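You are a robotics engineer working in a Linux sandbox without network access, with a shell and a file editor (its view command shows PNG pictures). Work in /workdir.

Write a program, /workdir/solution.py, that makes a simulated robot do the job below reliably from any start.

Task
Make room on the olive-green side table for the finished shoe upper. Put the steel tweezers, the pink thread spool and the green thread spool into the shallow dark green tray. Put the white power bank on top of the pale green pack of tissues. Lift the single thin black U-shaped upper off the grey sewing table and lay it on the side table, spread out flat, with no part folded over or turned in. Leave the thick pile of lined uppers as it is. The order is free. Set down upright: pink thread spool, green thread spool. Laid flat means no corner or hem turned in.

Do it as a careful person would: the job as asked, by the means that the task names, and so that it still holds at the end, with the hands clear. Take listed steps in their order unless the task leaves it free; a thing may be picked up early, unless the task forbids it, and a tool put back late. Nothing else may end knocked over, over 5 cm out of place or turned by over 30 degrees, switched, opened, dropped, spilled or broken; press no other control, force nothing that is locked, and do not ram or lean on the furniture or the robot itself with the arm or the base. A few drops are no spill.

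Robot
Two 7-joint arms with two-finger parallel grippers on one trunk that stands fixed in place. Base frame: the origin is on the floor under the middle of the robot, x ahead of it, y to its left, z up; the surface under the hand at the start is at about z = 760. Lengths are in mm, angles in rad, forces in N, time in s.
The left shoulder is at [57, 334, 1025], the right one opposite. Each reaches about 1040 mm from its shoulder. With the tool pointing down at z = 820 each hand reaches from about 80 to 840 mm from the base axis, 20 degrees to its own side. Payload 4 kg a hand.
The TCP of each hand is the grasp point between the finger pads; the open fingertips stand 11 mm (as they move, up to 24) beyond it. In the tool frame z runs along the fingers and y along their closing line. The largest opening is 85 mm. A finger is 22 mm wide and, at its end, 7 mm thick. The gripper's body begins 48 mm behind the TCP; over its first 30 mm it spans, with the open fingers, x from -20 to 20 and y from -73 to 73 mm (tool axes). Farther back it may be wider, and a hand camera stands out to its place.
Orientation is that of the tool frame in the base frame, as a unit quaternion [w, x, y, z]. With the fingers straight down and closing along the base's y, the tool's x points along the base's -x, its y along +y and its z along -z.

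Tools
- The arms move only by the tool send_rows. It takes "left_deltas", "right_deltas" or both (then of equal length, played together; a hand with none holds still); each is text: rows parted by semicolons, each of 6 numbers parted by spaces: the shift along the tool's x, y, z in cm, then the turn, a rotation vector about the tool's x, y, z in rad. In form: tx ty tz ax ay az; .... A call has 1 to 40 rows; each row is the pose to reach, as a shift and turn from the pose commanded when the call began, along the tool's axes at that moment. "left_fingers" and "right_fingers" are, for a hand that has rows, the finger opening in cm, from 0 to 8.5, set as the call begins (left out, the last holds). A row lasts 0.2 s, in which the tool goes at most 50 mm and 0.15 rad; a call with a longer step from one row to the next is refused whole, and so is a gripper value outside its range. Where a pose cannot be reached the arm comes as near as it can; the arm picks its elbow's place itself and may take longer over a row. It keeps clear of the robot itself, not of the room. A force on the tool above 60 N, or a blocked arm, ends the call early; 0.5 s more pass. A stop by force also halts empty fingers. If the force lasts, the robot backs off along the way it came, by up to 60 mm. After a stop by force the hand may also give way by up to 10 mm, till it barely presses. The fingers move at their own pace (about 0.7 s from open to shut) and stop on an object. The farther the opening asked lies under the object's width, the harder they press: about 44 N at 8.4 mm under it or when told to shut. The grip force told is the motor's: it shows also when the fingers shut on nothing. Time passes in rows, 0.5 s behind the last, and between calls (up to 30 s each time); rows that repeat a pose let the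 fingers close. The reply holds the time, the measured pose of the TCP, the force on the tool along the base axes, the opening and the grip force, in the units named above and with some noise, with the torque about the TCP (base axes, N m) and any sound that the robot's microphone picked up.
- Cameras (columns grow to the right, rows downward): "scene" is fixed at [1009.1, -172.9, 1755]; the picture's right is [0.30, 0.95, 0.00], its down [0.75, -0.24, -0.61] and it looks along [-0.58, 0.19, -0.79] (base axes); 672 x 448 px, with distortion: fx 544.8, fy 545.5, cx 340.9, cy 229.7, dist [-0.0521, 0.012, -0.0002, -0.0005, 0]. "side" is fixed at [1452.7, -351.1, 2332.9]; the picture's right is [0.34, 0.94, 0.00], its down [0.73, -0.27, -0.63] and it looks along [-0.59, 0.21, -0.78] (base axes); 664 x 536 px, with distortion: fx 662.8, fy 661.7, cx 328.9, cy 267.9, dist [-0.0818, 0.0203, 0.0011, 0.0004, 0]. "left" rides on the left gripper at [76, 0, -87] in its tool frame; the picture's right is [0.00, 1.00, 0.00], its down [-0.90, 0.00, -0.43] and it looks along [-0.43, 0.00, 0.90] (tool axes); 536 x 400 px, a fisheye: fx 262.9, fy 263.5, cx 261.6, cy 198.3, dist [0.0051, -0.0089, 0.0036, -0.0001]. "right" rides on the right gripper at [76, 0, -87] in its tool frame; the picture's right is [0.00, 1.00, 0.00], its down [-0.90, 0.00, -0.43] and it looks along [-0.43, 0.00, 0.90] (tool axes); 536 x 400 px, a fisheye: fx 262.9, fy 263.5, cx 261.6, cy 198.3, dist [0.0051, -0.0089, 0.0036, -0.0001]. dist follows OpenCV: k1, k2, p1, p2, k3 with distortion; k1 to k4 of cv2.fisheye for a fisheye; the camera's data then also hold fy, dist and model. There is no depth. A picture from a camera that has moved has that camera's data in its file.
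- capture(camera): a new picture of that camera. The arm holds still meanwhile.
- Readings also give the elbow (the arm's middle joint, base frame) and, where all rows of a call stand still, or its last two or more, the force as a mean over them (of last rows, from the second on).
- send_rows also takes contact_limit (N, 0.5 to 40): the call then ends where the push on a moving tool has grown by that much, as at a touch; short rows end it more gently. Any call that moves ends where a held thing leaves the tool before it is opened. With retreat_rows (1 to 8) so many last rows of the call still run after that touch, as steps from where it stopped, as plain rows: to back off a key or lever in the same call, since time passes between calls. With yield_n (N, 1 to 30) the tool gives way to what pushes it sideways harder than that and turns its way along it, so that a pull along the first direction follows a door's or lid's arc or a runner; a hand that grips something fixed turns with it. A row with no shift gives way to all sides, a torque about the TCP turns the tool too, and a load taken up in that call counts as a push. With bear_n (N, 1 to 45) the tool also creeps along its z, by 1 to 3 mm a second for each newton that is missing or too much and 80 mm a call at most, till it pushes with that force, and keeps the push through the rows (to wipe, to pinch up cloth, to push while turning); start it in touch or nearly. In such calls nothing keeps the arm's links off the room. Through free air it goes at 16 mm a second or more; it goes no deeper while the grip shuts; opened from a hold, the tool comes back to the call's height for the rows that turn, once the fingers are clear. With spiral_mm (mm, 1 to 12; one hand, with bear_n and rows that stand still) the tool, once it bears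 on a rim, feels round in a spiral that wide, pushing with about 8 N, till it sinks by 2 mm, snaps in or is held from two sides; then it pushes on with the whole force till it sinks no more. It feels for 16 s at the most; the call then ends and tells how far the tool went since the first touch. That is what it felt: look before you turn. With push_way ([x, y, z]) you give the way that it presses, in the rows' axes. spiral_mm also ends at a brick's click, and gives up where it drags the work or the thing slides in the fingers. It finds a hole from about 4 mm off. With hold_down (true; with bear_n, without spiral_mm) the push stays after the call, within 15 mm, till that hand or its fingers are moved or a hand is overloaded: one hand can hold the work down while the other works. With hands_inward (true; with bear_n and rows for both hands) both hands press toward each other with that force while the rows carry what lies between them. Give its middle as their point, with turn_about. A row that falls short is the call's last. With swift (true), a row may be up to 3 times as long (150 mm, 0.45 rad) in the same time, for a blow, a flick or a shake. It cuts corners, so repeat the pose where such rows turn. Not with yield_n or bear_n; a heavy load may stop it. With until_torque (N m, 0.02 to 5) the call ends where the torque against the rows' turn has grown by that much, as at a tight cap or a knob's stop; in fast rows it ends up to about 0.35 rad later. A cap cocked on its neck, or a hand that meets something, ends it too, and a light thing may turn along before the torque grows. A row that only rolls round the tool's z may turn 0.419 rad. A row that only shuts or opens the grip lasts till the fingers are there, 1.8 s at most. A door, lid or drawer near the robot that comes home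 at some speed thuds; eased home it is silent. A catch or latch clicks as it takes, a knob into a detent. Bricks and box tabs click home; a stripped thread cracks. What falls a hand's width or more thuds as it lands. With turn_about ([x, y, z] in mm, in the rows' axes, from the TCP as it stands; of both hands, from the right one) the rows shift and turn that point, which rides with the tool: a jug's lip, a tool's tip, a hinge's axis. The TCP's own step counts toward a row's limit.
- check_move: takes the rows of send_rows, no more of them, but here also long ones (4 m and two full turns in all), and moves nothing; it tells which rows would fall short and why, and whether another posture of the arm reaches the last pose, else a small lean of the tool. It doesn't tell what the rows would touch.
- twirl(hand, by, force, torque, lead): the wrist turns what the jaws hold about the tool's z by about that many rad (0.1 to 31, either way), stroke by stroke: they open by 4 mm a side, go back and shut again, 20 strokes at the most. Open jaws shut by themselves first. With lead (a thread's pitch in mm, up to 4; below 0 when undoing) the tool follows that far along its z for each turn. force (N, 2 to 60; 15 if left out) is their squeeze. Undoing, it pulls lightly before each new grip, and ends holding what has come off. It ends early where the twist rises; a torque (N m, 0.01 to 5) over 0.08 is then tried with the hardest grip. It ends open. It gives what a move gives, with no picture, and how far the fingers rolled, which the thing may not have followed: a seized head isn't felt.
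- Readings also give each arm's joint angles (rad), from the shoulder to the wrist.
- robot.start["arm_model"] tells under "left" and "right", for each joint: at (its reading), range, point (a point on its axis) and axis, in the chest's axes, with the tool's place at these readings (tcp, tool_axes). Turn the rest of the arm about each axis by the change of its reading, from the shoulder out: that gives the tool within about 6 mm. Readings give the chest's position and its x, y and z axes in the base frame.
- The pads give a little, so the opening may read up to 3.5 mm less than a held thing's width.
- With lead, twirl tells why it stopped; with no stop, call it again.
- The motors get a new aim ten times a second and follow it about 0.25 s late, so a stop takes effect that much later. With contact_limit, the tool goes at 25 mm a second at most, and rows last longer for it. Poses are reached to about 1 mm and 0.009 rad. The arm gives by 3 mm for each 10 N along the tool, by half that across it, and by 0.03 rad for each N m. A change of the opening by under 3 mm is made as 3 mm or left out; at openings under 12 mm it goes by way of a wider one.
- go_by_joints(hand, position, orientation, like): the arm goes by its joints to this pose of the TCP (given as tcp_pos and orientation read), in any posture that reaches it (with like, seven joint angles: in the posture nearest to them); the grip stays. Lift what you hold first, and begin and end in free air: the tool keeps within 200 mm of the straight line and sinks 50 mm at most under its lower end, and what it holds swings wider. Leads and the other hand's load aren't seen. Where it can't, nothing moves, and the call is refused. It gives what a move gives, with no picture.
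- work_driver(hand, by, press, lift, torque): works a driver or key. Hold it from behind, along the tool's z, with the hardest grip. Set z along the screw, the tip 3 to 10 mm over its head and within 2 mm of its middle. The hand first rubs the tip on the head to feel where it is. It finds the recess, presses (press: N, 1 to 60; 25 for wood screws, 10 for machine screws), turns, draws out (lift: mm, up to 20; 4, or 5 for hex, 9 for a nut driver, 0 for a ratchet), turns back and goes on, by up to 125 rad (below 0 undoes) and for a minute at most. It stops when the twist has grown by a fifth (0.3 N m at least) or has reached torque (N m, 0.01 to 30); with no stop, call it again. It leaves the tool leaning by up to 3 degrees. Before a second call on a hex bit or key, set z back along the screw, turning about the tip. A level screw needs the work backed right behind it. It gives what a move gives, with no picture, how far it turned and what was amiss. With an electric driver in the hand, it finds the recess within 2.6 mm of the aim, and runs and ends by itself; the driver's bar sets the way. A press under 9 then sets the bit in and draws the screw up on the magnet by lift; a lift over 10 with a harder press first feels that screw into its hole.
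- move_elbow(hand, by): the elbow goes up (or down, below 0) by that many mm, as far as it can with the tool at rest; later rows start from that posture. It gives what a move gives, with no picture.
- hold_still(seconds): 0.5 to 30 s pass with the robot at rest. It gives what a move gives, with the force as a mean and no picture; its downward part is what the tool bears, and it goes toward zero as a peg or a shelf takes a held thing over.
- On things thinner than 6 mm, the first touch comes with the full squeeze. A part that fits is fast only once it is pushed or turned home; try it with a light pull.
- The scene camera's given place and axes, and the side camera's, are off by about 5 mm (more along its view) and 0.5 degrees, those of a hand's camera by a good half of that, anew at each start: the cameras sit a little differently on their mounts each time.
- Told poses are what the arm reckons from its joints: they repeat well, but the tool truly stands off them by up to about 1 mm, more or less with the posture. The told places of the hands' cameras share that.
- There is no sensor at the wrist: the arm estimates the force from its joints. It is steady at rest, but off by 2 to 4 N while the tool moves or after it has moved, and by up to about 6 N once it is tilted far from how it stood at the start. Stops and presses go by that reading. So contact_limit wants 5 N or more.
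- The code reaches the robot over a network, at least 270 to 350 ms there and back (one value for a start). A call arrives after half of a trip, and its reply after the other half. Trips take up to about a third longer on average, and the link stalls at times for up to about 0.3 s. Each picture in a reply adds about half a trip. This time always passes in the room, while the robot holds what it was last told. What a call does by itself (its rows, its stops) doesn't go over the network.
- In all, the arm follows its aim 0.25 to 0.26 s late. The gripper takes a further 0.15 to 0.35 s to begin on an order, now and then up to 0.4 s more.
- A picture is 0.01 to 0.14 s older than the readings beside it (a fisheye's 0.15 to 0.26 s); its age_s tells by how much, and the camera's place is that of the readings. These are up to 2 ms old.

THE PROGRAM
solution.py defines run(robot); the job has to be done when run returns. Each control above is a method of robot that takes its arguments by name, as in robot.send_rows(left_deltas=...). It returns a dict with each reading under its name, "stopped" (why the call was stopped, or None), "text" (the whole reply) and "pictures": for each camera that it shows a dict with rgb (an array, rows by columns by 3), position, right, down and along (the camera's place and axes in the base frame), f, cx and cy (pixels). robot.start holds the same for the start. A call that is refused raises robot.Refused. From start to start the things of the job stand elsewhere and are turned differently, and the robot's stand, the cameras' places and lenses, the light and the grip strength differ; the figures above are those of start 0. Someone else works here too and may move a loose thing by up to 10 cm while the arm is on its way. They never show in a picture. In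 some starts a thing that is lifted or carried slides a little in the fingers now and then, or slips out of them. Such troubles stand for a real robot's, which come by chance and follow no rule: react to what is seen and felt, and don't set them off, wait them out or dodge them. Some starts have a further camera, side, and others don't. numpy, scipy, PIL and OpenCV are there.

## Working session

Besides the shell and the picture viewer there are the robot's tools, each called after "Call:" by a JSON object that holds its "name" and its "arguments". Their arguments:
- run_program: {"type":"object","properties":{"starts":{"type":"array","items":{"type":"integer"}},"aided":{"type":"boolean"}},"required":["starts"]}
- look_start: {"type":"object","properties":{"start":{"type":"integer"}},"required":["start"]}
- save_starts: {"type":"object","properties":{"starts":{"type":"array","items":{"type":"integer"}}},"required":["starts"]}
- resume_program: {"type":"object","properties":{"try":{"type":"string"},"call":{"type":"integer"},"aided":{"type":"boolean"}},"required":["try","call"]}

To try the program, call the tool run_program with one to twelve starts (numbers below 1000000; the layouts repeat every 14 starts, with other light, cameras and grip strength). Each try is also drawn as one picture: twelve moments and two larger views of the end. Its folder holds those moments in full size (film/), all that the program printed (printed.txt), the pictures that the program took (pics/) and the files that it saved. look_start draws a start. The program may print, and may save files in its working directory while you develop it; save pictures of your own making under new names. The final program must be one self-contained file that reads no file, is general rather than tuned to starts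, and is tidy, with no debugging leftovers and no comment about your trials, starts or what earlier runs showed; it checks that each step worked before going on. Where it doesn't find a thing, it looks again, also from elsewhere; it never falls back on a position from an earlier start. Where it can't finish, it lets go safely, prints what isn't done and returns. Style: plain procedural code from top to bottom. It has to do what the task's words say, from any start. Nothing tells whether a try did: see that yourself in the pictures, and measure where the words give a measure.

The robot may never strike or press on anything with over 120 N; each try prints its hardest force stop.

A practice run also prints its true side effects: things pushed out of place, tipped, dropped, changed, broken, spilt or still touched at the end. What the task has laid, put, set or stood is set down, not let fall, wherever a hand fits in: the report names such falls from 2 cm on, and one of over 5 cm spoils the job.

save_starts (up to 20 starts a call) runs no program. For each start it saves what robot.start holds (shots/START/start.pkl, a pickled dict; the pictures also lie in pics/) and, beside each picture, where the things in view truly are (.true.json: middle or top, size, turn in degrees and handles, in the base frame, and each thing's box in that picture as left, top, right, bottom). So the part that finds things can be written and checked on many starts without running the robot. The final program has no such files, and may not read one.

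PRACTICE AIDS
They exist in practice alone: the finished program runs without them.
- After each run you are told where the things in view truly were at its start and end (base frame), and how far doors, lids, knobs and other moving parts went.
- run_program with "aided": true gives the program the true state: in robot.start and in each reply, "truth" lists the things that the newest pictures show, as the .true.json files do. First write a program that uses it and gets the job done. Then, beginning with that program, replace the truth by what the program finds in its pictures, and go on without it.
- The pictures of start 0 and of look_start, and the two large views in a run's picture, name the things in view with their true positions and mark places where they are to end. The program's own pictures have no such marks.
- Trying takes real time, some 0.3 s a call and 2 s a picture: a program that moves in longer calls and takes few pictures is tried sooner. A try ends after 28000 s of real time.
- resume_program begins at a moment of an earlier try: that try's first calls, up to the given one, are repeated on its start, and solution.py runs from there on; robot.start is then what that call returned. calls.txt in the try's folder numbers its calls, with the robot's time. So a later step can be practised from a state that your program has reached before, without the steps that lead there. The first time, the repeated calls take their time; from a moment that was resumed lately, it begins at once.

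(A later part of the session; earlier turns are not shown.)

View /workdir/dev/m.png

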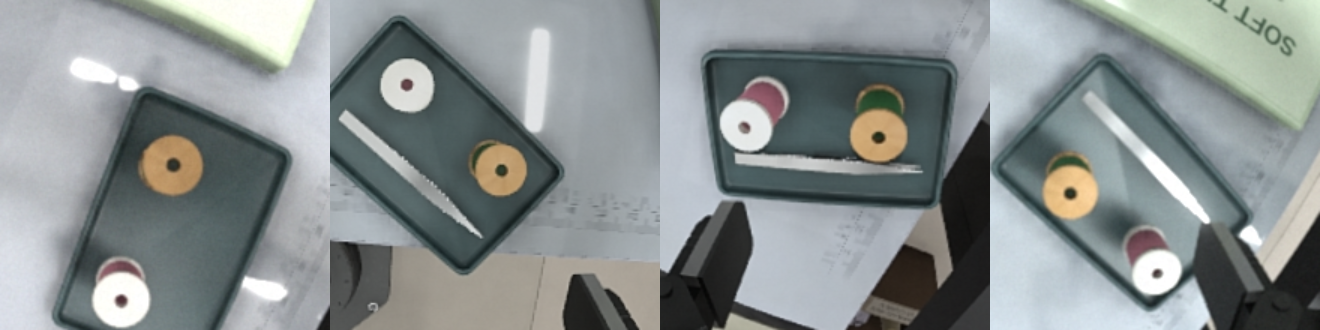

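```bash
cd /workdir; ls; ls src dev | head -80; cat src/a_head.py src/b_vision.py
```

```text
dev
pics
runs
shots
solution.py
src
start0
dev:
build.sh
bx.sh
core0.py
cv.py
e1.py
e2.py
e3.py
ed.py
enh.py
h.png
lib0.py
lv.py
m.png
mont.py
o.png
pv.py
sheet0.png
sheet1.png
sheet2.png
sm.sh
src_bak1
t1.py
t2.py
t3.py
te.py
te0.txt
te1.txt
th.py
th2.py
tp.py
tp2.py
trace.py
tu.py
util.py
vt.py
vt2.py
x1.py
x2.py
x3.py
x4.py
x5.py
x6.py
xbase.py

src:
a_head.py
b_vision.py
c_motion.py
d_plan.py
e_job.py
"""Clear the side table into the tray and onto the tissues, then lay the shoe upper flat on it.

A hand pose is (x, y, z, yaw, pitch): yaw is the side of the hand that its camera is on, and pitch
leans the fingers toward that side. The line along which the fingers close always stays level.
"""
from collections import Counter

import cv2
import numpy as np
from scipy.spatial import cKDTree
from scipy.spatial.transform import Rotation

HANDS = ("left", "right")
SHOULDER = {"left": np.array([57.0, 334.0, 1025.0]), "right": np.array([57.0, -334.0, 1025.0])}
UPPER_ARM, FOREARM, TOOL = 421.0, 314.0, 309.5
CAMERA_MOUNT = np.array([76.0, 0.0, -87.0])
BLEED = 0.9  # pixels by which a bright background eats into a dark outline
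TABLE = 760.0

TWEEZERS, PINK, GREEN = "tweezers", "pink spool", "green spool"
BANK, TRAY, PACK = "power bank", "tray", "pack of tissues"
UPPER, SIDE_TABLE = "shoe upper", "side table"
SPOOLS = (PINK, GREEN)
LOOSE = (TWEEZERS, PINK, GREEN, BANK)
UPRIGHT, LYING, INVERTED = "upright", "lying", "inverted"
SIZE = {TWEEZERS: (120, 9, 7), PINK: (28, 28, 43), GREEN: (28, 28, 43), BANK: (95, 62, 20),
        TRAY: (148, 99, 11), PACK: (183, 100, 24), UPPER: (290, 290, 2), SIDE_TABLE: (540, 690, 0)}
MACHINE_GAP = 550  # from the side table's edge across the sewing table to the machine's head
MACHINE_HEIGHT = 310
PILE_ZONE = 220  # the pile of lined uppers lies within this of the machine's head
LEAST_SCORE = {TWEEZERS: 0.65, PINK: 0.65, GREEN: 0.65, BANK: 0.62, TRAY: 0.5, PACK: 0.45, UPPER: 0.5, SIDE_TABLE: 0.4}
LENIENCE = 0.1  # a find from afar may score this much less, since a close look follows
UPPER_HALF = [(-145, 0), (-143, 35), (-132, 60), (-108, 84), (-60, 103), (-16, 115), (111, 144), (124, 61),
              (122, 41), (112, 22), (87, 7), (58, 6), (9, 22), (-10, 20), (-18, 12), (-20, 0)]
UPPER_OUTLINE = np.array(UPPER_HALF + [(u, -v) for u, v in UPPER_HALF[-2:0:-1]], float)

GRIP = {TWEEZERS: (36, 9, 0.7), PINK: (60, 27, 13), GREEN: (60, 27, 13), BANK: (85, 62, 3.5)}  # opening, width, tips over the floor
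DESTINATION = {TWEEZERS: TRAY, PINK: TRAY, GREEN: TRAY, BANK: PACK}
TRAY_SLOT = {TWEEZERS: (0, 22), PINK: (34, -17), GREEN: (-34, -17)}
HOVER = 890.0  # TCP height for close looks and for going about empty-handed
LIFT = 58.0  # how high a thing is carried
PITCHES = (0.0, 0.2, -0.2, 0.4, -0.4)
STOOP = -0.55  # the pitch at which a lying spool is taken, to stand it up a quarter turn later
PINCH_AT, PINCH_OPENING = (-100, 0), 60  # where on the upper's toe it is pinched, in its own frame
HANGING = 1045.0  # TCP height at which the upper hangs clear of the tables
LAYING = [(240, 1030), (120, 965), (-30, 850), (-100, 797)]  # toward the heels from the middle of its place, and TCP height
HAND_HULL = np.array([(x, y, z) for x in (-20, 20) for y, z in ((-55, 20), (55, 20), (-73, -48), (73, -48))]
                     + [(100, y, -90) for y in (-25, 25)]
                     + [(50 * np.cos(a), 50 * np.sin(a), z) for a in np.arange(8) * np.pi / 4 for z in (-170, -260)])
POSTURE = [0, 0.3, 0, 1.4, 0, 1.45, 0]  # joint angles with the elbow on top and room to turn either way
PARK = {"left": (380, 640, 1050, 0.5, 0), "right": (400, -520, 1130, 0, 0)}
LOOKOUTS = [{"left": (430, 370, 1090, 0, 0), "right": (430, -240, 1090, 0, 0)},
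            {"left": (600, 370, 1090, 0, 0.2), "right": (600, -200, 1090, 0, 0.2)},
            {"left": (560, 560, 1000, 0.4, 0), "right": (480, 0, 1000, 0.6, 0)},
            {"left": (340, 520, 1000, 1.2, 0), "right": (360, -40, 1000, 1.4, 0)},
            {"left": (620, 220, 980, -0.2, 0.2), "right": (440, -330, 1000, 0.3, 0)}]

readings = {}
aim = {}
mounts = {}
olive = {}
things = {}
ruled_out = {}
awkward = Counter()


# ---------------------------------------------------------------- geometry

def wrap(angle, period=2 * np.pi):
    return (angle + period / 2) % period - period / 2


def heading(angle):
    return np.array([np.cos(angle), np.sin(angle)])


def turned(points, angle):
    c, s = heading(angle)
    return np.asarray(points, float) @ np.array([[c, s], [-s, c]])


def to_base(thing, points):
    return thing["xy"] + turned(points, thing["yaw"])


def to_own(thing, points):
    return turned(np.asarray(points, float) - thing["xy"], -thing["yaw"])


def rectangle(length, width):
    return np.array([(-1, -1), (-1, 1), (1, 1), (1, -1)]) * (length / 2, width / 2)


def lattice(length, width, step):
    axes = [np.linspace(-side / 2, side / 2, int(side // step) + 1) if side >= step else [0.0] for side in (length, width)]
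    return np.stack(np.meshgrid(*axes, indexing="ij"), -1).reshape(-1, 2)


def along_outline(outline, step):
    """Evenly spread points on a clockwise outline, each with the angle of its outward normal."""
    closed = np.vstack([outline, outline[:1]])
    sides = np.diff(closed, axis=0)
    marks = np.r_[0, np.cumsum(np.hypot(*sides.T))]
    count = int(np.ceil(marks[-1] / step))
    at = (np.arange(count) + 0.5) / count * marks[-1]
    side = sides[np.searchsorted(marks, at) - 1]
    return np.c_[np.interp(at, marks, closed[:, 0]), np.interp(at, marks, closed[:, 1])], np.arctan2(side[:, 0], -side[:, 1])


def outside_by(thing, points):
    """How far points lie outside a thing's footprint; negative inside."""
    own = to_own(thing, points)
    length, width = (43, 28) if thing["stance"] == LYING else SIZE[thing["name"]][:2]
    if length == width and thing["name"] in SPOOLS:
        return np.linalg.norm(own, axis=-1) - width / 2
    over = np.abs(own) - (length / 2, width / 2)
    return np.linalg.norm(np.maximum(over, 0), axis=-1) + np.minimum(over.max(-1), 0)


def from_machine(points):
    """How far points stand to the left of the sewing machine's head."""
    return to_own(things[SIDE_TABLE], points)[..., 1] + SIZE[SIDE_TABLE][1] / 2 + MACHINE_GAP


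def on_tables(points):
    depth, width = SIZE[SIDE_TABLE][:2]
    own = to_own(things[SIDE_TABLE], points)
    return (np.abs(own[..., 0]) < depth / 2) & (own[..., 1] < width / 2) & (from_machine(points) > 30)


def circle(radius, count=16):
    return radius * heading(-np.arange(count) * 2 * np.pi / count).T


def tool_axes(yaw, pitch):
    c, s, cp, sp = np.cos(yaw), np.sin(yaw), np.cos(pitch), np.sin(pitch)
    return np.array([[cp * c, s, sp * c], [cp * s, -c, sp * s], [sp, 0.0, -cp]])


def tip_length(opening):
    """How far the fingertips stand beyond the TCP; they swing on 57 mm links."""
    return np.sqrt(57.0**2 - (opening / 2 - 5.5) ** 2) - 32.5


def measured(hand):
    w, x, y, z = readings[hand + "_orientation"]
    return np.array(readings[hand + "_tcp_pos"], float), Rotation.from_quat([x, y, z, w]).as_matrix()


# ---------------------------------------------------------------- seeing

def project(view, points):
    """Fisheye pixels of points in the base frame."""
    place = view["tcp"] + view["axes"] @ mounts.get(view["hand"], CAMERA_MOUNT)
    ray = (np.asarray(points, float) - place) @ np.array([view["right"], view["down"], view["along"]]).T
    radius = np.hypot(ray[..., 0], ray[..., 1]) + 1e-9
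    angle = np.arctan2(radius, ray[..., 2])
    bent = angle * np.polyval(np.r_[view["dist"][3::-1], 1], np.minimum(angle, 1.5) ** 2) / radius
    return (ray[..., :2] * bent[..., None] * (view["f"], view["fy"]) + (view["cx"] - 0.5, view["cy"] - 0.5)).astype(np.float32)


def sample(image, pixels):
    flat = pixels if pixels.ndim == 3 else pixels[None]
    values = cv2.remap(image, flat[..., 0], flat[..., 1], cv2.INTER_LINEAR)
    return values if pixels.ndim == 3 else values[0]


def make_view(hand, picture, held=None):
    """A hand camera's picture, with a mask of where neither the hand nor what it holds is in the way."""
    tcp, axes = measured(hand)
    view = dict(picture, hand=hand, tcp=tcp, axes=axes, opening=readings[hand + "_width"])
    rows, columns = np.indices(view["rgb"].shape[:2])
    clear = (np.hypot(columns - view["cx"], rows - view["cy"]) < view["f"]) & (rows < view["cy"] + 0.28 * view["f"])
    view["clear"] = clear.astype(np.float32)
    half, tip = view["opening"] / 2, tip_length(view["opening"])
    blocks = [[(x, side * y, z) for x in (-14, 14) for y, z in ((half - 3, tip + 3), (half + 11, tip + 3), (half - 3, -30), (half + 20, -30))]
              for side in (-1, 1)]
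    if held is not None:
        blocks.append(held)
    for block in blocks:
        hull = cv2.convexHull(np.round(project(view, tcp + np.array(block) @ axes.T)).astype(np.int32))
        cv2.fillConvexPoly(view["clear"], hull, 0)
    return view


def calibrate(hand, views):
    """Finds the camera's true seat from the outline of the open fingers, and the side table's colour."""
    brightest = np.max([np.log(view["rgb"].mean(2) + 8) for view in views], axis=0).astype(np.float32)
    view = views[-1]
    half, tip = view["opening"] / 2, tip_length(view["opening"])
    corners = np.array([(11, half + 7, tip - 9), (11, half + 7, tip), (11, half, tip), (-11, half, tip), (-11, half, tip - 25)])
    share = np.linspace(0.15, 0.85, 7)[:, None]
    edge = np.concatenate([a + share * (b - a) for a, b in zip(corners, corners[1:])])
    onward = np.repeat(np.diff(corners, axis=0), len(share), axis=0) * 0.01
    points = view["tcp"] + np.vstack([edge, edge * (1, -1, 1)]) @ view["axes"].T
    onward = np.vstack([onward, -onward * (1, -1, 1)]) @ view["axes"].T
    mounts[hand] = CAMERA_MOUNT
    for step, count, gap in ((1.0, 10, 2.5), (0.25, 5, 1.2)):
        shifts = (np.indices([2 * count + 1] * 3).reshape(3, -1).T - count) * step
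        moved = points[None] - (shifts @ view["axes"].T)[:, None]
        pixels = project(view, moved)
        tangent = project(view, moved + onward) - pixels
        outward = tangent[..., ::-1] * np.float32([-1, 1]) / np.linalg.norm(tangent, axis=2, keepdims=True)
        contrast = sample(brightest, pixels + (gap - BLEED) * outward) - sample(brightest, pixels - (gap + BLEED) * outward)
        mounts[hand] = mounts[hand] + shifts[np.argmax(np.tanh(contrast).sum(1))]
    patch = np.c_[lattice(300, 160, 10) + (490, 210), np.full(31 * 17, TABLE)]
    colours = [sample(view["rgb"], project(view, patch))[sample(view["clear"], project(view, patch)) > 0.9] for view in views]
    olive[hand] = np.log(np.median(np.vstack(colours), axis=0) + 8).astype(np.float32)


def top_view(view, grid, height):
    """Lightness, red-green and green-blue against the side table, and the highest and lowest channel, on a level grid; and each cell's weight."""
    points = np.dstack([grid, np.full(grid.shape[:2], height)])
    pixels = project(view, points)
    rgb = sample(cv2.GaussianBlur(view["rgb"].astype(np.float32), (0, 0), 0.6), pixels)
    logs = np.log(rgb + 8) - olive[view["hand"]]
    tone = np.dstack([logs.mean(2), logs[..., 0] - logs[..., 1], logs[..., 1] - logs[..., 2], rgb.max(2) / 255, rgb.min(2) / 255])
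    distance = np.linalg.norm(points - view["tcp"] - view["axes"] @ CAMERA_MOUNT, axis=2)
    return tone, ((sample(view["clear"], pixels) > 0.99) * (300 / distance) ** 3).astype(np.float32)


def ramp(value, no, yes):
    return np.clip((value - no) / (yes - no), 0, 1) * 2 - 1


def colour_cue(name, tone, cell):
    """From -1 to 1: how much each cell looks like the named material."""
    light, red, yellow, highest, lowest = np.moveaxis(cv2.GaussianBlur(tone, (0, 0), 0.8), 2, 0)
    green = yellow - red
    if name == "hole":
        return ramp(cv2.dilate(light, np.ones([int(10 / cell) | 1] * 2)) - light, 0.1, 0.35)
    if name.startswith("by "):
        return cv2.dilate(colour_cue(name[3:], tone, cell), cv2.getStructuringElement(cv2.MORPH_ELLIPSE, [int(30 / cell) | 1] * 2))
    if name == "white":
        neutral = np.minimum(ramp(green, 0.02, -0.03), ramp(red + yellow, -0.16, -0.11))
        return np.minimum(ramp(light, -0.12, 0.04), np.maximum(neutral, ramp(lowest, 0.92, 0.96)))
    if name == "pale green":
        return np.minimum(ramp(light, -0.5, -0.3), np.maximum(ramp(green, -0.005, 0.045), np.minimum(ramp(highest, 0.95, 0.99), 0.3)))
    limits = {"olive": [(abs(red), 0.06, 0.03), (abs(yellow), 0.09, 0.05), (light, -0.7, -0.5)],
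              "teal": [(red, -0.06, -0.11), (light, 0.05, -0.1), (light, -1.05, -0.85), (yellow, 0.15, 0.05)],
              "dark": [(light, -0.25, -0.55)],
              "black": [(light, -0.55, -0.85), (green, 0.4, 0.2)],
              "wood": [(red, 0.03, 0.11), (yellow, 0.04, 0.14)],
              "pink": [(red, 0.1, 0.28), (yellow, 0.05, -0.05)],
              "green": [(green, 0.2, 0.55), (red, 0.0, -0.15)]}[name]
    return np.min([ramp(*limit) for limit in limits], axis=0)


def line_cue(name, tone, cell, normal):
    """From -1 to 1: how much each cell lies on an edge, a narrow bar, or a lone bar on plain ground, across the given normal."""
    span = (np.arange(2 * int(14 / cell) + 1) - int(14 / cell)) * cell
    across, lengthwise = np.moveaxis(turned(np.dstack(np.meshgrid(span, span, indexing="ij")), -normal), 2, 0)
    colour = tone[..., :3] * np.float32([1, 2, 2])

    def streak(offset):
        kernel = np.exp(-((across - offset) / max(1.6, 0.8 * cell)) ** 2 - (lengthwise / 5) ** 2)
        return cv2.filter2D(colour, -1, (kernel / kernel.sum()).astype(np.float32))

    if name == "edge":
        gap = max(1.8, cell)
        strength = np.linalg.norm(streak(gap) - streak(-gap), axis=2)
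    else:
        middle, gap = streak(0), 7 if name == "bar" else 10
        one, other = middle - streak(gap), middle - streak(-gap)
        strength = np.minimum(np.linalg.norm(one, axis=2), np.linalg.norm(other, axis=2))
        if name == "bar":
            strength = np.minimum(strength, np.sqrt(np.maximum((one * other).sum(2), 0)))
        else:
            strength = np.maximum(strength - 0.7 * np.linalg.norm(one - other, axis=2), 0)
    return np.minimum(2.4 * strength / (strength + 0.06) - 1, 1)


def template(name, stance=UPRIGHT):
    """What a thing looks like from above, as parts of (cue, height, points, normals, weight)."""
    length, width, height = SIZE[name]
    if name in SPOOLS:
        flange, thread = ("white", "pink") if name == PINK else ("wood", "green")
        if stance == LYING:
            ends = np.vstack([lattice(0, 16, 8) + (end, 0) for end in (-20, 20)])
            return [(thread, 22, lattice(24, 12, 6), None, 0.45), (flange, 22, ends, None, 0.15),
                    (thread, 16, along_outline(rectangle(54, 42), 12)[0], None, -0.2),
                    ("edge", 14, np.vstack([lattice(28, 0, 7) + (0, side) for side in (-12.5, 12.5)]), np.full(10, np.pi / 2), 0.2)]
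        return [(flange, height, circle(9, 12), None, 0.33), ("hole", height, circle(1, 3), None, 0.2 if stance == UPRIGHT else -0.2),
                ("edge", height, *along_outline(circle(14.2), 5.6), 0.27), ("by " + thread, 16, circle(1, 3), None, 0.2)]
    if name == TWEEZERS:
        beyond = np.array([(-77, 0), (-71, 0), (-65, 0), (65, 0), (71, 0), (77, 0)])
        return [("bar", 4, lattice(116, 0, 4), np.full(30, np.pi / 2), 0.5), ("bar", 4, beyond, np.full(6, np.pi / 2), -0.2),
                ("lone bar", 4, lattice(100, 0, 10), np.full(11, np.pi / 2), 0.18), ("black", 4, lattice(90, 22, 11), None, -0.12)]
    if name == UPPER:
        points, normals = along_outline(UPPER_OUTLINE, 18)
        outward = heading(normals).T
        return [("black", height, points - 5 * outward, None, 0.4), ("black", height, points + 5 * outward, None, -0.4),
                ("black", height, np.array([(u, v * (u + 330) / 330) for u, v in lattice(180, 130, 45) if u < -40 or abs(v) > 50]), None, 0.2)]
    if name == SIDE_TABLE:
        return [("olive", 0, along_outline(rectangle(length - 24, width - 24), 25)[0], None, 0.45),
                ("olive", 0, along_outline(rectangle(length + 24, width + 24), 25)[0], None, -0.35),
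                ("black", 0, lattice(500, 0, 25) - (0, width / 2 + 10), None, 0.2)]

    def ring(offset, step):
        return along_outline(rectangle(length + 2 * offset, width + 2 * offset), step)

    inside = lattice(length - 24, width - 24, width / 5)
    if name == TRAY:
        return [("edge", height - 2, *ring(0, 9), 0.3), ("teal", 3, inside, None, 0.3),
                ("dark", height - 2, ring(-3, 9)[0], None, 0.2), ("dark", height - 2, ring(4, 9)[0], None, -0.2)]
    colour = "pale green" if name == PACK else "white"
    return [("edge", height - 2, *ring(0, 8), 0.45), (colour, height, ring(-9, 12)[0] if name == PACK else inside, None, 0.35),
            (colour, height, ring(10, 12)[0], None, -0.2)]


def match(parts, views, centre, extent, yaws, cell, floor, allowed=None):
    """Tries the template at every cell and yaw; gives the best fit, its score and how much of it was in view."""
    rim = int(np.ceil(max(np.hypot(*part[2].T).max() for part in parts) / cell)) + 1
    half = np.ceil(np.asarray(extent) / cell).astype(int)
    grid = np.dstack(np.meshgrid(*[centre[i] + np.arange(-half[i] - rim, half[i] + rim + 1) * cell for i in (0, 1)], indexing="ij"))
    shape = 2 * half + 1
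    tops, layers = {}, {}

    def layer(cue, height, normal):
        turn = None if normal is None else int(np.round(normal / np.pi * 16)) % 16
        if height not in tops:
            tops[height] = [top for top in (top_view(view, grid, floor + height) for view in views) if top[1].any()]
        if (cue, height, turn) not in layers:
            total, weights = np.zeros((2,) + grid.shape[:2], np.float32)
            for tone, weight in tops[height]:
                total += weight * (colour_cue(cue, tone, cell) if turn is None else line_cue(cue, tone, cell, turn * np.pi / 16))
                weights += weight
            layers[cue, height, turn] = total / (weights + 1e-6), weights > 0
        return layers[cue, height, turn]

    def probes(yaw):
        for cue, height, points, normals, weight in parts:
            for k, cells in enumerate(np.round(turned(points, yaw) / cell).astype(int) + rim):
                yield layer(cue, height, None if normals is None else normals[k] + yaw), cells, weight / len(points)

    barred = ~allowed(grid[rim:-rim, rim:-rim]) if allowed else np.zeros(shape, bool)
    best = (-np.inf, 0.0, (0, 0))
    for yaw in yaws:
        score = np.zeros(shape, np.float32)
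        for (value, _), (i, j), weight in probes(yaw):
            score += weight * value[i:i + shape[0], j:j + shape[1]]
        score[barred] = -9
        score = cv2.GaussianBlur(score, (0, 0), 0.6)
        peak = np.unravel_index(np.argmax(score), shape)
        if score[peak] > best[0]:
            best = (score[peak], yaw, peak)
    score, yaw, peak = best
    seen = sum(abs(weight) * in_view[tuple(cells + peak)] for (_, in_view), cells, weight in probes(yaw))
    return {"xy": grid[peak[0] + rim, peak[1] + rim], "yaw": yaw, "score": float(score / max(seen, 0.45)), "seen": seen}


def find(name, views, centre, extent, floor=TABLE, allowed=None):
    """The best fit of a thing within extent of centre, searched coarsely and then finely."""
    fits = []
    for stance in (UPRIGHT, LYING, INVERTED) if name in SPOOLS else (UPRIGHT,):
        parts = template(name, stance)
        size = 43 if name in SPOOLS else max(SIZE[name])
        cell = {UPPER: 5.0, SIDE_TABLE: 8.0, PACK: 3.0}.get(name, 2.5)
        step = min(0.2, 3.2 * cell / size)
        yaws = np.arange(0, 2 * np.pi if name == UPPER else np.pi, step)
        if name == SIDE_TABLE:
            yaws = np.arange(-6, 7) * step
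        near = np.linspace(-step, step, 9)
        if name in SPOOLS and stance != LYING:
            yaws = near = np.zeros(1)
        fit = match(parts, views, centre, np.broadcast_to(extent, 2), yaws, cell, floor, allowed)
        if fit["score"] > 0:
            fit = match(parts, views, fit["xy"], (2 * cell, 2 * cell), fit["yaw"] + near, cell / 2.5, floor)
        fits.append(dict(fit, name=name, stance=stance, floor=floor))
    return max(fits, key=lambda fit: fit["score"] + 0.05 * (fit["stance"] == UPRIGHT))


def spot(name, views, centre, extent, lenience=0.0):
    """A thing's pose if the views show it near centre, at a place where it can lie; else None."""
    def on_pack(points):
        return outside_by(things[PACK], points) < 0

    def allowed(points):
        free = on_tables(points)
        for place in ruled_out.get(name, []):
            free &= np.linalg.norm(points - place, axis=-1) > 30
        if name == UPPER:
            free &= from_machine(points) > PILE_ZONE
        if name == TWEEZERS:
            free &= np.abs(from_machine(points) - MACHINE_GAP + 10) > 14
        if name == TWEEZERS and TRAY in things:
            free &= np.abs(outside_by(things[TRAY], points) + 2) > 7
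        if name in (TWEEZERS, BANK) + SPOOLS and PACK in things:
            free &= outside_by(things[PACK], points) > (12 if name == TWEEZERS else 0)
        return free

    groups = [[view] for view in views] if name in LOOSE else [views]
    fits = [find(name, group, centre, extent, TABLE, allowed) for group in groups]
    if name in (BANK,) + SPOOLS and PACK in things and (np.abs(things[PACK]["xy"] - centre) < np.add(extent, 60)).all():
        fits += [find(name, group, things[PACK]["xy"], 95, TABLE + SIZE[PACK][2], on_pack) for group in groups]
    fit = max(fits, key=lambda fit: fit["score"] * min(fit["seen"] / 0.9, 1))
    if name == BANK and fit["floor"] > TABLE:
        lenience += 0.15
    return fit if fit["score"] > LEAST_SCORE[name] - lenience and fit["seen"] > (0.25 if name in (TRAY, PACK) else 0.7) else None


def top_end(view, spool):
    """The way a lying spool's top points, if the view shows one of its ends: only the top has a hole. Else None."""
    camera = view["tcp"] + view["axes"] @ CAMERA_MOUNT - np.r_[spool["xy"], spool["floor"]]
    along = camera[:2] @ heading(spool["yaw"])
    if abs(along) < 21 + 0.33 * np.linalg.norm(camera):
        return None
    facing = spool["yaw"] + np.pi * (along < 0)
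    middles = spool["xy"] + turned(lattice(14, 8, 0.5) + (21, 0), facing)
    ring = np.vstack([(0, 0), circle(8, 40)])
    points = np.c_[middles, np.full(len(middles), spool["floor"] + 15)][:, None] + np.c_[ring[:, :1] * heading(facing + np.pi / 2), ring[:, 1]]
    light = sample(np.log(view["rgb"].mean(2) + 8).astype(np.float32), project(view, points))
    return facing + np.pi * ((light[:, 1:].min(1) - light[:, 0]).max() < 0.3)


def black_patch(view, centre):
    """The points round centre that show black cloth, how deep inside it each lies, and which are the largest patch's core."""
    grid = centre + lattice(720, 720, 3).reshape(241, 241, 2)
    tone, weight = top_view(view, grid, TABLE + SIZE[UPPER][2])
    black = (colour_cue("black", tone, 3) > 0) & (weight > 0) & on_tables(grid) & (from_machine(grid) > PILE_ZONE)
    depth = 3 * cv2.distanceTransform(black.astype(np.uint8), cv2.DIST_L2, 5)
    labels = cv2.connectedComponents((depth > 18).astype(np.uint8))[1]
    largest = 1 + np.argmax(np.bincount(labels.ravel(), minlength=2)[1:])
    return grid[black], depth[black], labels[black] == largest


def find_toe(view, centre):
    """The upper's pose going by its toe alone, if that lies open; else None."""
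    parts = [(cue, height, points[points[:, 0] < -10], None, weight) for cue, height, points, _, weight in template(UPPER)]
    fit = match(parts, [view], centre, (180, 180), np.arange(0, 2 * np.pi, 0.07), 4.0, TABLE)
    return fit if fit["score"] > 0.8 else None
```

```bash
cd /workdir; cat src/c_motion.py src/d_plan.py
```

```text
# ---------------------------------------------------------------- moving

def bearing(hand, point):
    return np.arctan2(point[1] - SHOULDER[hand][1], point[0] - SHOULDER[hand][0])


def pose_of(hand):
    """The pose last commanded, with its yaw wound as the wrist is."""
    place, axes, about = aim[hand]
    return np.r_[place, about + wrap(np.arctan2(axes[0, 1], -axes[1, 1]) - about), np.arctan2(axes[2, 0], -axes[2, 2])]


def at_height(pose, z):
    return np.r_[pose[:2], z, pose[3:]]


def raised(pose, by):
    return at_height(pose, pose[2] + by)


def wrist_of(hand, pose):
    """Where the wrist is, from the shoulder."""
    return pose[:3] - TOOL * tool_axes(*pose[3:])[:, 2] - SHOULDER[hand]


def reach_margin(hand, pose):
    """Roughly how many mm a pose lies inside what the arm's length, its wrist joints and the other arm allow."""
    arm = wrist_of(hand, pose)
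    span = np.linalg.norm(arm)
    other_shoulder = SHOULDER[hand][:2] * (1, -1)
    apart = min(np.linalg.norm(point - other_shoulder) for point in (pose[:2], SHOULDER[hand][:2] + arm[:2]))
    margin = min(span - 255, 730 - span, apart - 235)
    if margin < 0:
        return margin
    slope = np.arcsin(arm[2] / span) - np.arccos((FOREARM**2 + span**2 - UPPER_ARM**2) / (2 * FOREARM * span))
    azimuth = np.arctan2(arm[1], arm[0])
    bend = np.arccos(tool_axes(*pose[3:])[:, 2] @ np.r_[heading(azimuth) * np.cos(slope), np.sin(slope)])
    return min(margin, 300 * (1.98 - bend), 300 * (2.4 - abs(pose[3] - azimuth)))


def machine_margin(pose):
    """How far the hand, its camera and the wrist stay from the sewing machine."""
    points = pose[:3] + HAND_HULL @ tool_axes(*pose[3:]).T
    low = points[:, 2] < TABLE + MACHINE_HEIGHT
    return from_machine(points[low, :2]).min() if low.any() and SIDE_TABLE in things else np.inf


def send(robot, rows, opening=None, **options):
    """Plays the poses given for each hand as one call; gives why it was stopped, or None."""
    deltas = {}
    for hand, poses in rows.items():
        place, axes, _ = aim[hand]
        deltas[hand] = [np.r_[axes.T @ (pose[:3] - place) / 10, Rotation.from_matrix(axes.T @ tool_axes(*pose[3:])).as_rotvec()] for pose in poses]
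    lead = 1 + int(max(max(np.linalg.norm(first[:3]) / 4.6, np.linalg.norm(first[3:]) / 0.135) for first, *_ in deltas.values()))
    for hand, (first, *rest) in deltas.items():
        played = [first * (k + 1) / lead for k in range(lead)] + rest
        options[hand + "_deltas"] = "; ".join(" ".join(f"{value:.4f}" for value in delta) for delta in played)
        if opening is not None:
            options[hand + "_fingers"] = float(np.clip(opening, 0, 85)) / 10
    reply = robot.send_rows(**options)
    readings.update(reply)
    for hand, poses in rows.items():
        place, axes = measured(hand)
        wanted = tool_axes(*poses[-1][3:])
        lag = Rotation.from_matrix(wanted.T @ axes).as_rotvec()
        arrived = not reply["stopped"] and np.linalg.norm(place - poses[-1][:3]) < 4
        aim[hand] = ((place + poses[-1][:3]) / 2 if arrived else place,
                     wanted @ Rotation.from_rotvec(lag * (0.4 if np.linalg.norm(lag) < 0.02 else 1)).as_matrix(), poses[-1][3])
    return reply["stopped"]


def straighten(robot, hand, pose):
    """Brings an arm to a pose in the plain posture that the reckoning of its reach assumes."""
    x, y, z, w = Rotation.from_matrix(tool_axes(*pose[3:])).as_quat()
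    try:
        readings.update(robot.go_by_joints(hand=hand, position=list(pose[:3]), orientation=[w, x, y, z], like=POSTURE))
    except robot.Refused as refusal:
        print(f"The {hand} arm keeps its posture: {refusal}")
    place, axes = measured(hand)
    aim[hand] = place, axes, bearing(hand, place) + readings[hand + "_joint angles"][6] * (-1 if hand == "left" else 1)


def short_by(rows):
    """How far, in mm at the hand's length, the hands stand off their last rows."""
    return max(np.linalg.norm((pose_of(hand) - poses[-1]) * (1, 1, 1, 150, 150)) for hand, poses in rows.items())


def move(robot, ways, step=42.0, opening=None):
    """Takes each hand through its waypoints, starting and ending gently, at step mm a row; gives why it ended early, or None."""
    paths = {hand: np.array([pose_of(hand), *way], float) for hand, way in ways.items()}
    legs = np.max([np.maximum(np.linalg.norm(np.diff(path[:, :3], axis=0), axis=1) / step,
                              np.linalg.norm(np.diff(path[:, 3:], axis=0), axis=1) / 0.12) for path in paths.values()], axis=0)
    marks = np.r_[0, np.cumsum(legs + 1e-3)]
    pace = np.r_[0.35, 0.7, np.ones(max(int(np.ceil(marks[-1])) - 2, 0)), 0.7, 0.35]
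    times = np.cumsum(pace) / pace.sum() * marks[-1]
    rows = {hand: np.array([np.interp(times, marks, column) for column in path.T]).T for hand, path in paths.items()}
    for first in range(0, len(times), 22):
        part = {hand: poses[first:first + 22] for hand, poses in rows.items()}
        stopped = send(robot, part, opening)
        if not stopped and 4 < short_by(part) < 30:
            stopped = send(robot, {hand: [poses[-1]] * 2 for hand, poses in part.items()})
        if stopped or short_by(part) > 10:
            return stopped or "fell short"
    return None


def route(hand, goal, height=HOVER):
    """Waypoints to goal that cross at height or above, and keep off the shoulder and the sewing machine."""
    way = np.linspace(*[at_height(pose, max(pose[2], height)) for pose in (pose_of(hand), np.array(goal, float))], 9)
    out = np.array([wrist_of(hand, pose)[:2] for pose in way])
    radius = np.linalg.norm(out, axis=1)
    way[:, :2] += out * np.maximum(min(radius[0], radius[-1], 330) / radius - 1, 0)[:, None]
    for pose in way[1:-1]:
        pose[1] += max(0, 15 - machine_margin(pose))
    return [*way, goal]


def travel(robot, hand, goal, step=42.0, opening=None, height=HOVER):
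    return move(robot, {hand: route(hand, goal, height)}, step, opening)


def park(robot, hands):
    ways = {hand: route(hand, PARK[hand]) for hand in hands if np.linalg.norm(pose_of(hand)[:3] - PARK[hand][:3]) > 20}
    if ways:
        move(robot, ways, opening=85)


def lower(robot, hand, expected, lowest):
    """Goes straight down, slowly from just over the expected height on; tells whether the hand met something."""
    pose = pose_of(hand)
    slow = min(pose[2], expected + 9)
    heights = np.r_[np.arange(pose[2], slow, -5)[1:], np.arange(slow, lowest, -2), lowest]
    for first in range(0, len(heights), 36):
        if send(robot, {hand: [at_height(pose, z) for z in heights[first:first + 36]]}, contact_limit=6):
            return True
    return False


def stay(robot, hand, rows, opening=None, **options):
    """Rows that stand still, to work the fingers or to bear down."""
    options[hand + "_deltas"] = "; ".join(["0 0 0 0 0 0"] * rows)
    if opening is not None:
        options[hand + "_fingers"] = float(np.clip(opening, 0, 85)) / 10
    readings.update(robot.send_rows(**options))
    if "bear_n" in options or readings["stopped"]:
        aim[hand] = *measured(hand), aim[hand][2]


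# ---------------------------------------------------------------- looking for things

def look(robot, hand, held=None):
    return make_view(hand, robot.capture(camera=hand)["pictures"][hand], held)


def note(fit):
    """Records a thing's pose, if there is one; a thing that looks the same half a turn round keeps the nearer yaw."""
    if fit and fit["name"] in things and fit["name"] != UPPER:
        before = things[fit["name"]]["yaw"]
        fit["yaw"] = before + wrap(fit["yaw"] - before, np.pi)
    if fit:
        things[fit["name"]] = fit


def refresh(name, view):
    """Looks for a thing round where it was; gives how far off it is now, or None if it is not to be seen."""
    before, fit = things[name], spot(name, [view], things[name]["xy"], 130)
    if fit is None:
        return None
    moved = np.linalg.norm(fit["xy"] - before["xy"])
    if fit["stance"] == LYING:
        top = top_end(view, fit)
        fit["top"] = before.get("top") if top is None and moved < 20 else top
    note(fit)
    return moved


def overlook(hand, xy, z):
    """A pose at height z from which the hand's camera has the place xy in the middle of its clear view."""
    ahead = bearing(hand, xy)
    poses = [np.r_[xy - 1.3 * (z - TABLE) * pitch * heading(ahead), z, ahead, pitch] for pitch in (0.2, 0, 0.35, -0.2, 0.5, -0.4)]
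    return max(poses, key=lambda pose: min(reach_margin(hand, pose), machine_margin(pose), 15))


def look_round(robot, lookouts):
    move(robot, {hand: route(hand, lookouts[hand]) for hand in HANDS}, opening=85)
    return [look(robot, hand) for hand in HANDS]


def survey(robot):
    """The first look over both tables: sets the cameras up, and finds the side table and the things on either."""
    views = [make_view(hand, robot.start["pictures"][hand]) for hand in HANDS]
    for hand in HANDS:
        straighten(robot, hand, LOOKOUTS[0][hand])
    views += look_round(robot, LOOKOUTS[0]) + look_round(robot, LOOKOUTS[1])
    for hand in HANDS:
        calibrate(hand, [view for view in views if view["hand"] == hand])
    views = views[2:]
    for lookouts in LOOKOUTS[2:]:
        table = find(SIDE_TABLE, views, (520, 340), 160)
        if table["score"] > LEAST_SCORE[SIDE_TABLE]:
            note(table)
            for name in (TRAY, PACK, UPPER) + LOOSE:
                note(spot(name, views, to_base(table, (0, 0 if name in LOOSE else -620)), (280, 350), LENIENCE))
            return
        views += look_round(robot, lookouts)


def search(robot, names):
    """Looks from one pair of lookouts after another till all the named things are found."""
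    views = look_round(robot, LOOKOUTS[0])
    for lookouts in LOOKOUTS[1:]:
        views = views[-2:] + look_round(robot, lookouts)
        for name in names:
            if name not in things:
                note(spot(name, views, to_base(things[SIDE_TABLE], (0, -260)), (280, 610), LENIENCE))
        if all(name in things for name in names):
            return
    ruled_out.clear()


def lose(name):
    """Forgets a thing that is not where it was thought to be, and rules that place out for the next searches."""
    ruled_out[name] = ruled_out.get(name, [])[-1:] + [things.pop(name)["xy"]]


# ---------------------------------------------------------------- planning

def in_place(name):
    if name not in things or DESTINATION[name] not in things:
        return False
    thing, holder = things[name], things[DESTINATION[name]]
    if name == BANK:
        return thing["floor"] > TABLE and outside_by(holder, thing["xy"]) < -28
    if name == TWEEZERS:
        return outside_by(holder, to_base(thing, lattice(120, 0, 120))).max() < -2
    return thing["stance"] == UPRIGHT and outside_by(holder, thing["xy"]) < -18


def room_at(points, level, *ignored):
    """The least distance from the points to any thing that stands higher than level."""
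    others = [thing for name, thing in things.items() if name not in ignored and thing["floor"] + SIZE[name][2] > level]
    return min([outside_by(thing, points).min() for thing in others], default=np.inf)


def best_of(options):
    """Of options that begin with their merit, the best; None if there is none."""
    return max(filter(None, options), key=lambda option: option[0], default=None)


def rated(hand, pose, name, merit):
    """A pose with its merit for reach, ease of the wrist and room round the hand; None if it can't be taken."""
    margin = min(reach_margin(hand, pose), reach_margin(hand, at_height(pose, HOVER)), machine_margin(pose))
    if margin < 0:
        return None
    opening = GRIP[name][0]
    fingers = [(x, side * (opening / 2 + y), z) for x in (-12, 0, 12) for side in (-1, 1) for y, z in ((0, 22), (8, 22), (18, -20))]
    points = pose[:3] + np.vstack([fingers, HAND_HULL[HAND_HULL[:, 2] < 0]]) @ tool_axes(*pose[3:]).T
    room = np.inf
    for other, thing in things.items():
        low = points[:, 2] < thing["floor"] + SIZE[other][2] + 8
        if other in LOOSE + (PACK,) and other != name and low.any() and (name, other) != (BANK, PACK):
            room = min(room, outside_by(thing, points[low, :2]).min())
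    ease = abs(pose[3] - bearing(hand, pose)) + abs(pose[3] - pose_of(hand)[3])
    return merit + min(margin, 40) / 4 + 1.5 * min(room, 15) - 2 * ease, pose


def best_pose(hand, pitch, thing, merit=0.0):
    """The best pose of a hand at a given pitch on a thing as it lies, or is to lie, with its merit."""
    name, tipped = thing["name"], thing["stance"] != UPRIGHT
    _, width, gap = GRIP[name]
    ahead = bearing(hand, thing["xy"])
    turns = wrap(thing["yaw"] + np.array([0, np.pi]) - ahead)
    if name in SPOOLS and thing["stance"] != LYING:
        turns = np.arange(-8, 9) * 0.26
    if pitch == STOOP and thing.get("top") is not None:
        turns = turns[np.cos(ahead + turns - thing["top"]) > 0]
    z = thing["floor"] + (3 if tipped else gap) + tip_length(width) * np.cos(pitch) + 11 * abs(np.sin(pitch))
    return best_of(rated(hand, np.r_[thing["xy"] + 7 * tipped * heading(yaw), z, yaw, pitch], name, merit - 20 * abs(pitch))
                   for yaw in ahead + turns)


def final_drop(name, hand, pitch):
    """The best pose at which to set a thing down on the pack or in the tray, with its merit."""
    holder = things[DESTINATION[name]]

    def place(own, turn, floor):
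        return {"name": name, "stance": UPRIGHT, "xy": to_base(holder, own), "yaw": holder["yaw"] + turn, "floor": floor}

    if name == BANK:
        return best_of(best_pose(hand, pitch, place(own, turn, TABLE + SIZE[PACK][2]), -np.hypot(*own) / 2 - cost)
                       for own in lattice(20, 20, 10) for turn, cost in ((0, 0), (np.pi / 2, 5), (0.6, 8), (-0.6, 8)))
    slots = np.vstack([TRAY_SLOT[name], lattice(0, 48, 8) if name == TWEEZERS else lattice(88, 40, 10)])
    outline = lattice(120, 9, 8) if name == TWEEZERS else circle(14)
    merit, slot = best_of((2 * min(room_at(to_base(holder, slot + outline), TABLE, name, TRAY, UPPER) - 16, 0) - np.hypot(*(slot - slots[0])) / 4, slot)
                          for slot in slots)
    return best_pose(hand, pitch, place(slot, 0, TABLE + 2), merit)


def free_spots(name):
    """Spots on the side table with room for a thing, each with a merit for that room and for both hands' reach."""
    for xy in to_base(things[SIDE_TABLE], lattice(400, 400, 40) - (0, 80)):
        spans = [np.linalg.norm(xy - SHOULDER[hand][:2]) for hand in HANDS]
        room = room_at(xy[None], TABLE, name) - max(SIZE[name][:2]) / 2
        yield min(room, 50) - 50 - max(max(spans) - 600, 0) / 4 - max(380 - min(spans), 0) / 4, xy


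def halfway_drop(name, hand, pitch):
    """The best pose at which to set a thing down as it is, where it is easy to take again."""
    merit, xy = best_of(free_spots(name))
    yaw = bearing("left", xy) - 1.3 if name in SPOOLS else 0.3
    return best_pose(hand, pitch, dict(things[name], xy=xy, yaw=yaw, floor=TABLE, top=None), merit)


def righting_drop(name, hand, pitch):
    """The best pose at which to set a tipped spool down a quarter turn on; the hand then lies low and across the arm."""
    spots = sorted(free_spots(name), key=lambda option: -option[0])[:12]
    turns = np.array([0.9, 1.2, 1.5]) * (-1 if hand == "left" else 1)
    return best_of(rated(hand, np.r_[xy - 15 * heading(yaw), TABLE + 28, yaw, pitch + np.pi / 2], name, merit)
                   for merit, xy in spots for yaw in bearing(hand, xy) + turns)


def best_plan(name):
    """The best way to bring a thing to its place, else a step nearer to it: (merit, hand, grasp, kind of drop)."""
    direct = (final_drop, PITCHES) if things[name]["stance"] == UPRIGHT else (righting_drop, [STOOP])
    for kind, pitches in (direct, (halfway_drop, PITCHES)):
        options = []
        for hand in HANDS:
            for pitch in pitches:
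                grasp = best_pose(hand, pitch, things[name])
                drop = grasp and awkward[name, hand, kind] < 2 and kind(name, hand, pitch)
                if drop:
                    way = min(np.linalg.norm(grasp[1][:2] - pose_of(hand)[:2]), 100)
                    options.append((grasp[0] + drop[0] - way / 25 - 40 * awkward[name, hand, kind], hand, grasp[1], kind))
        if options:
            return best_of(options)
    return None
```

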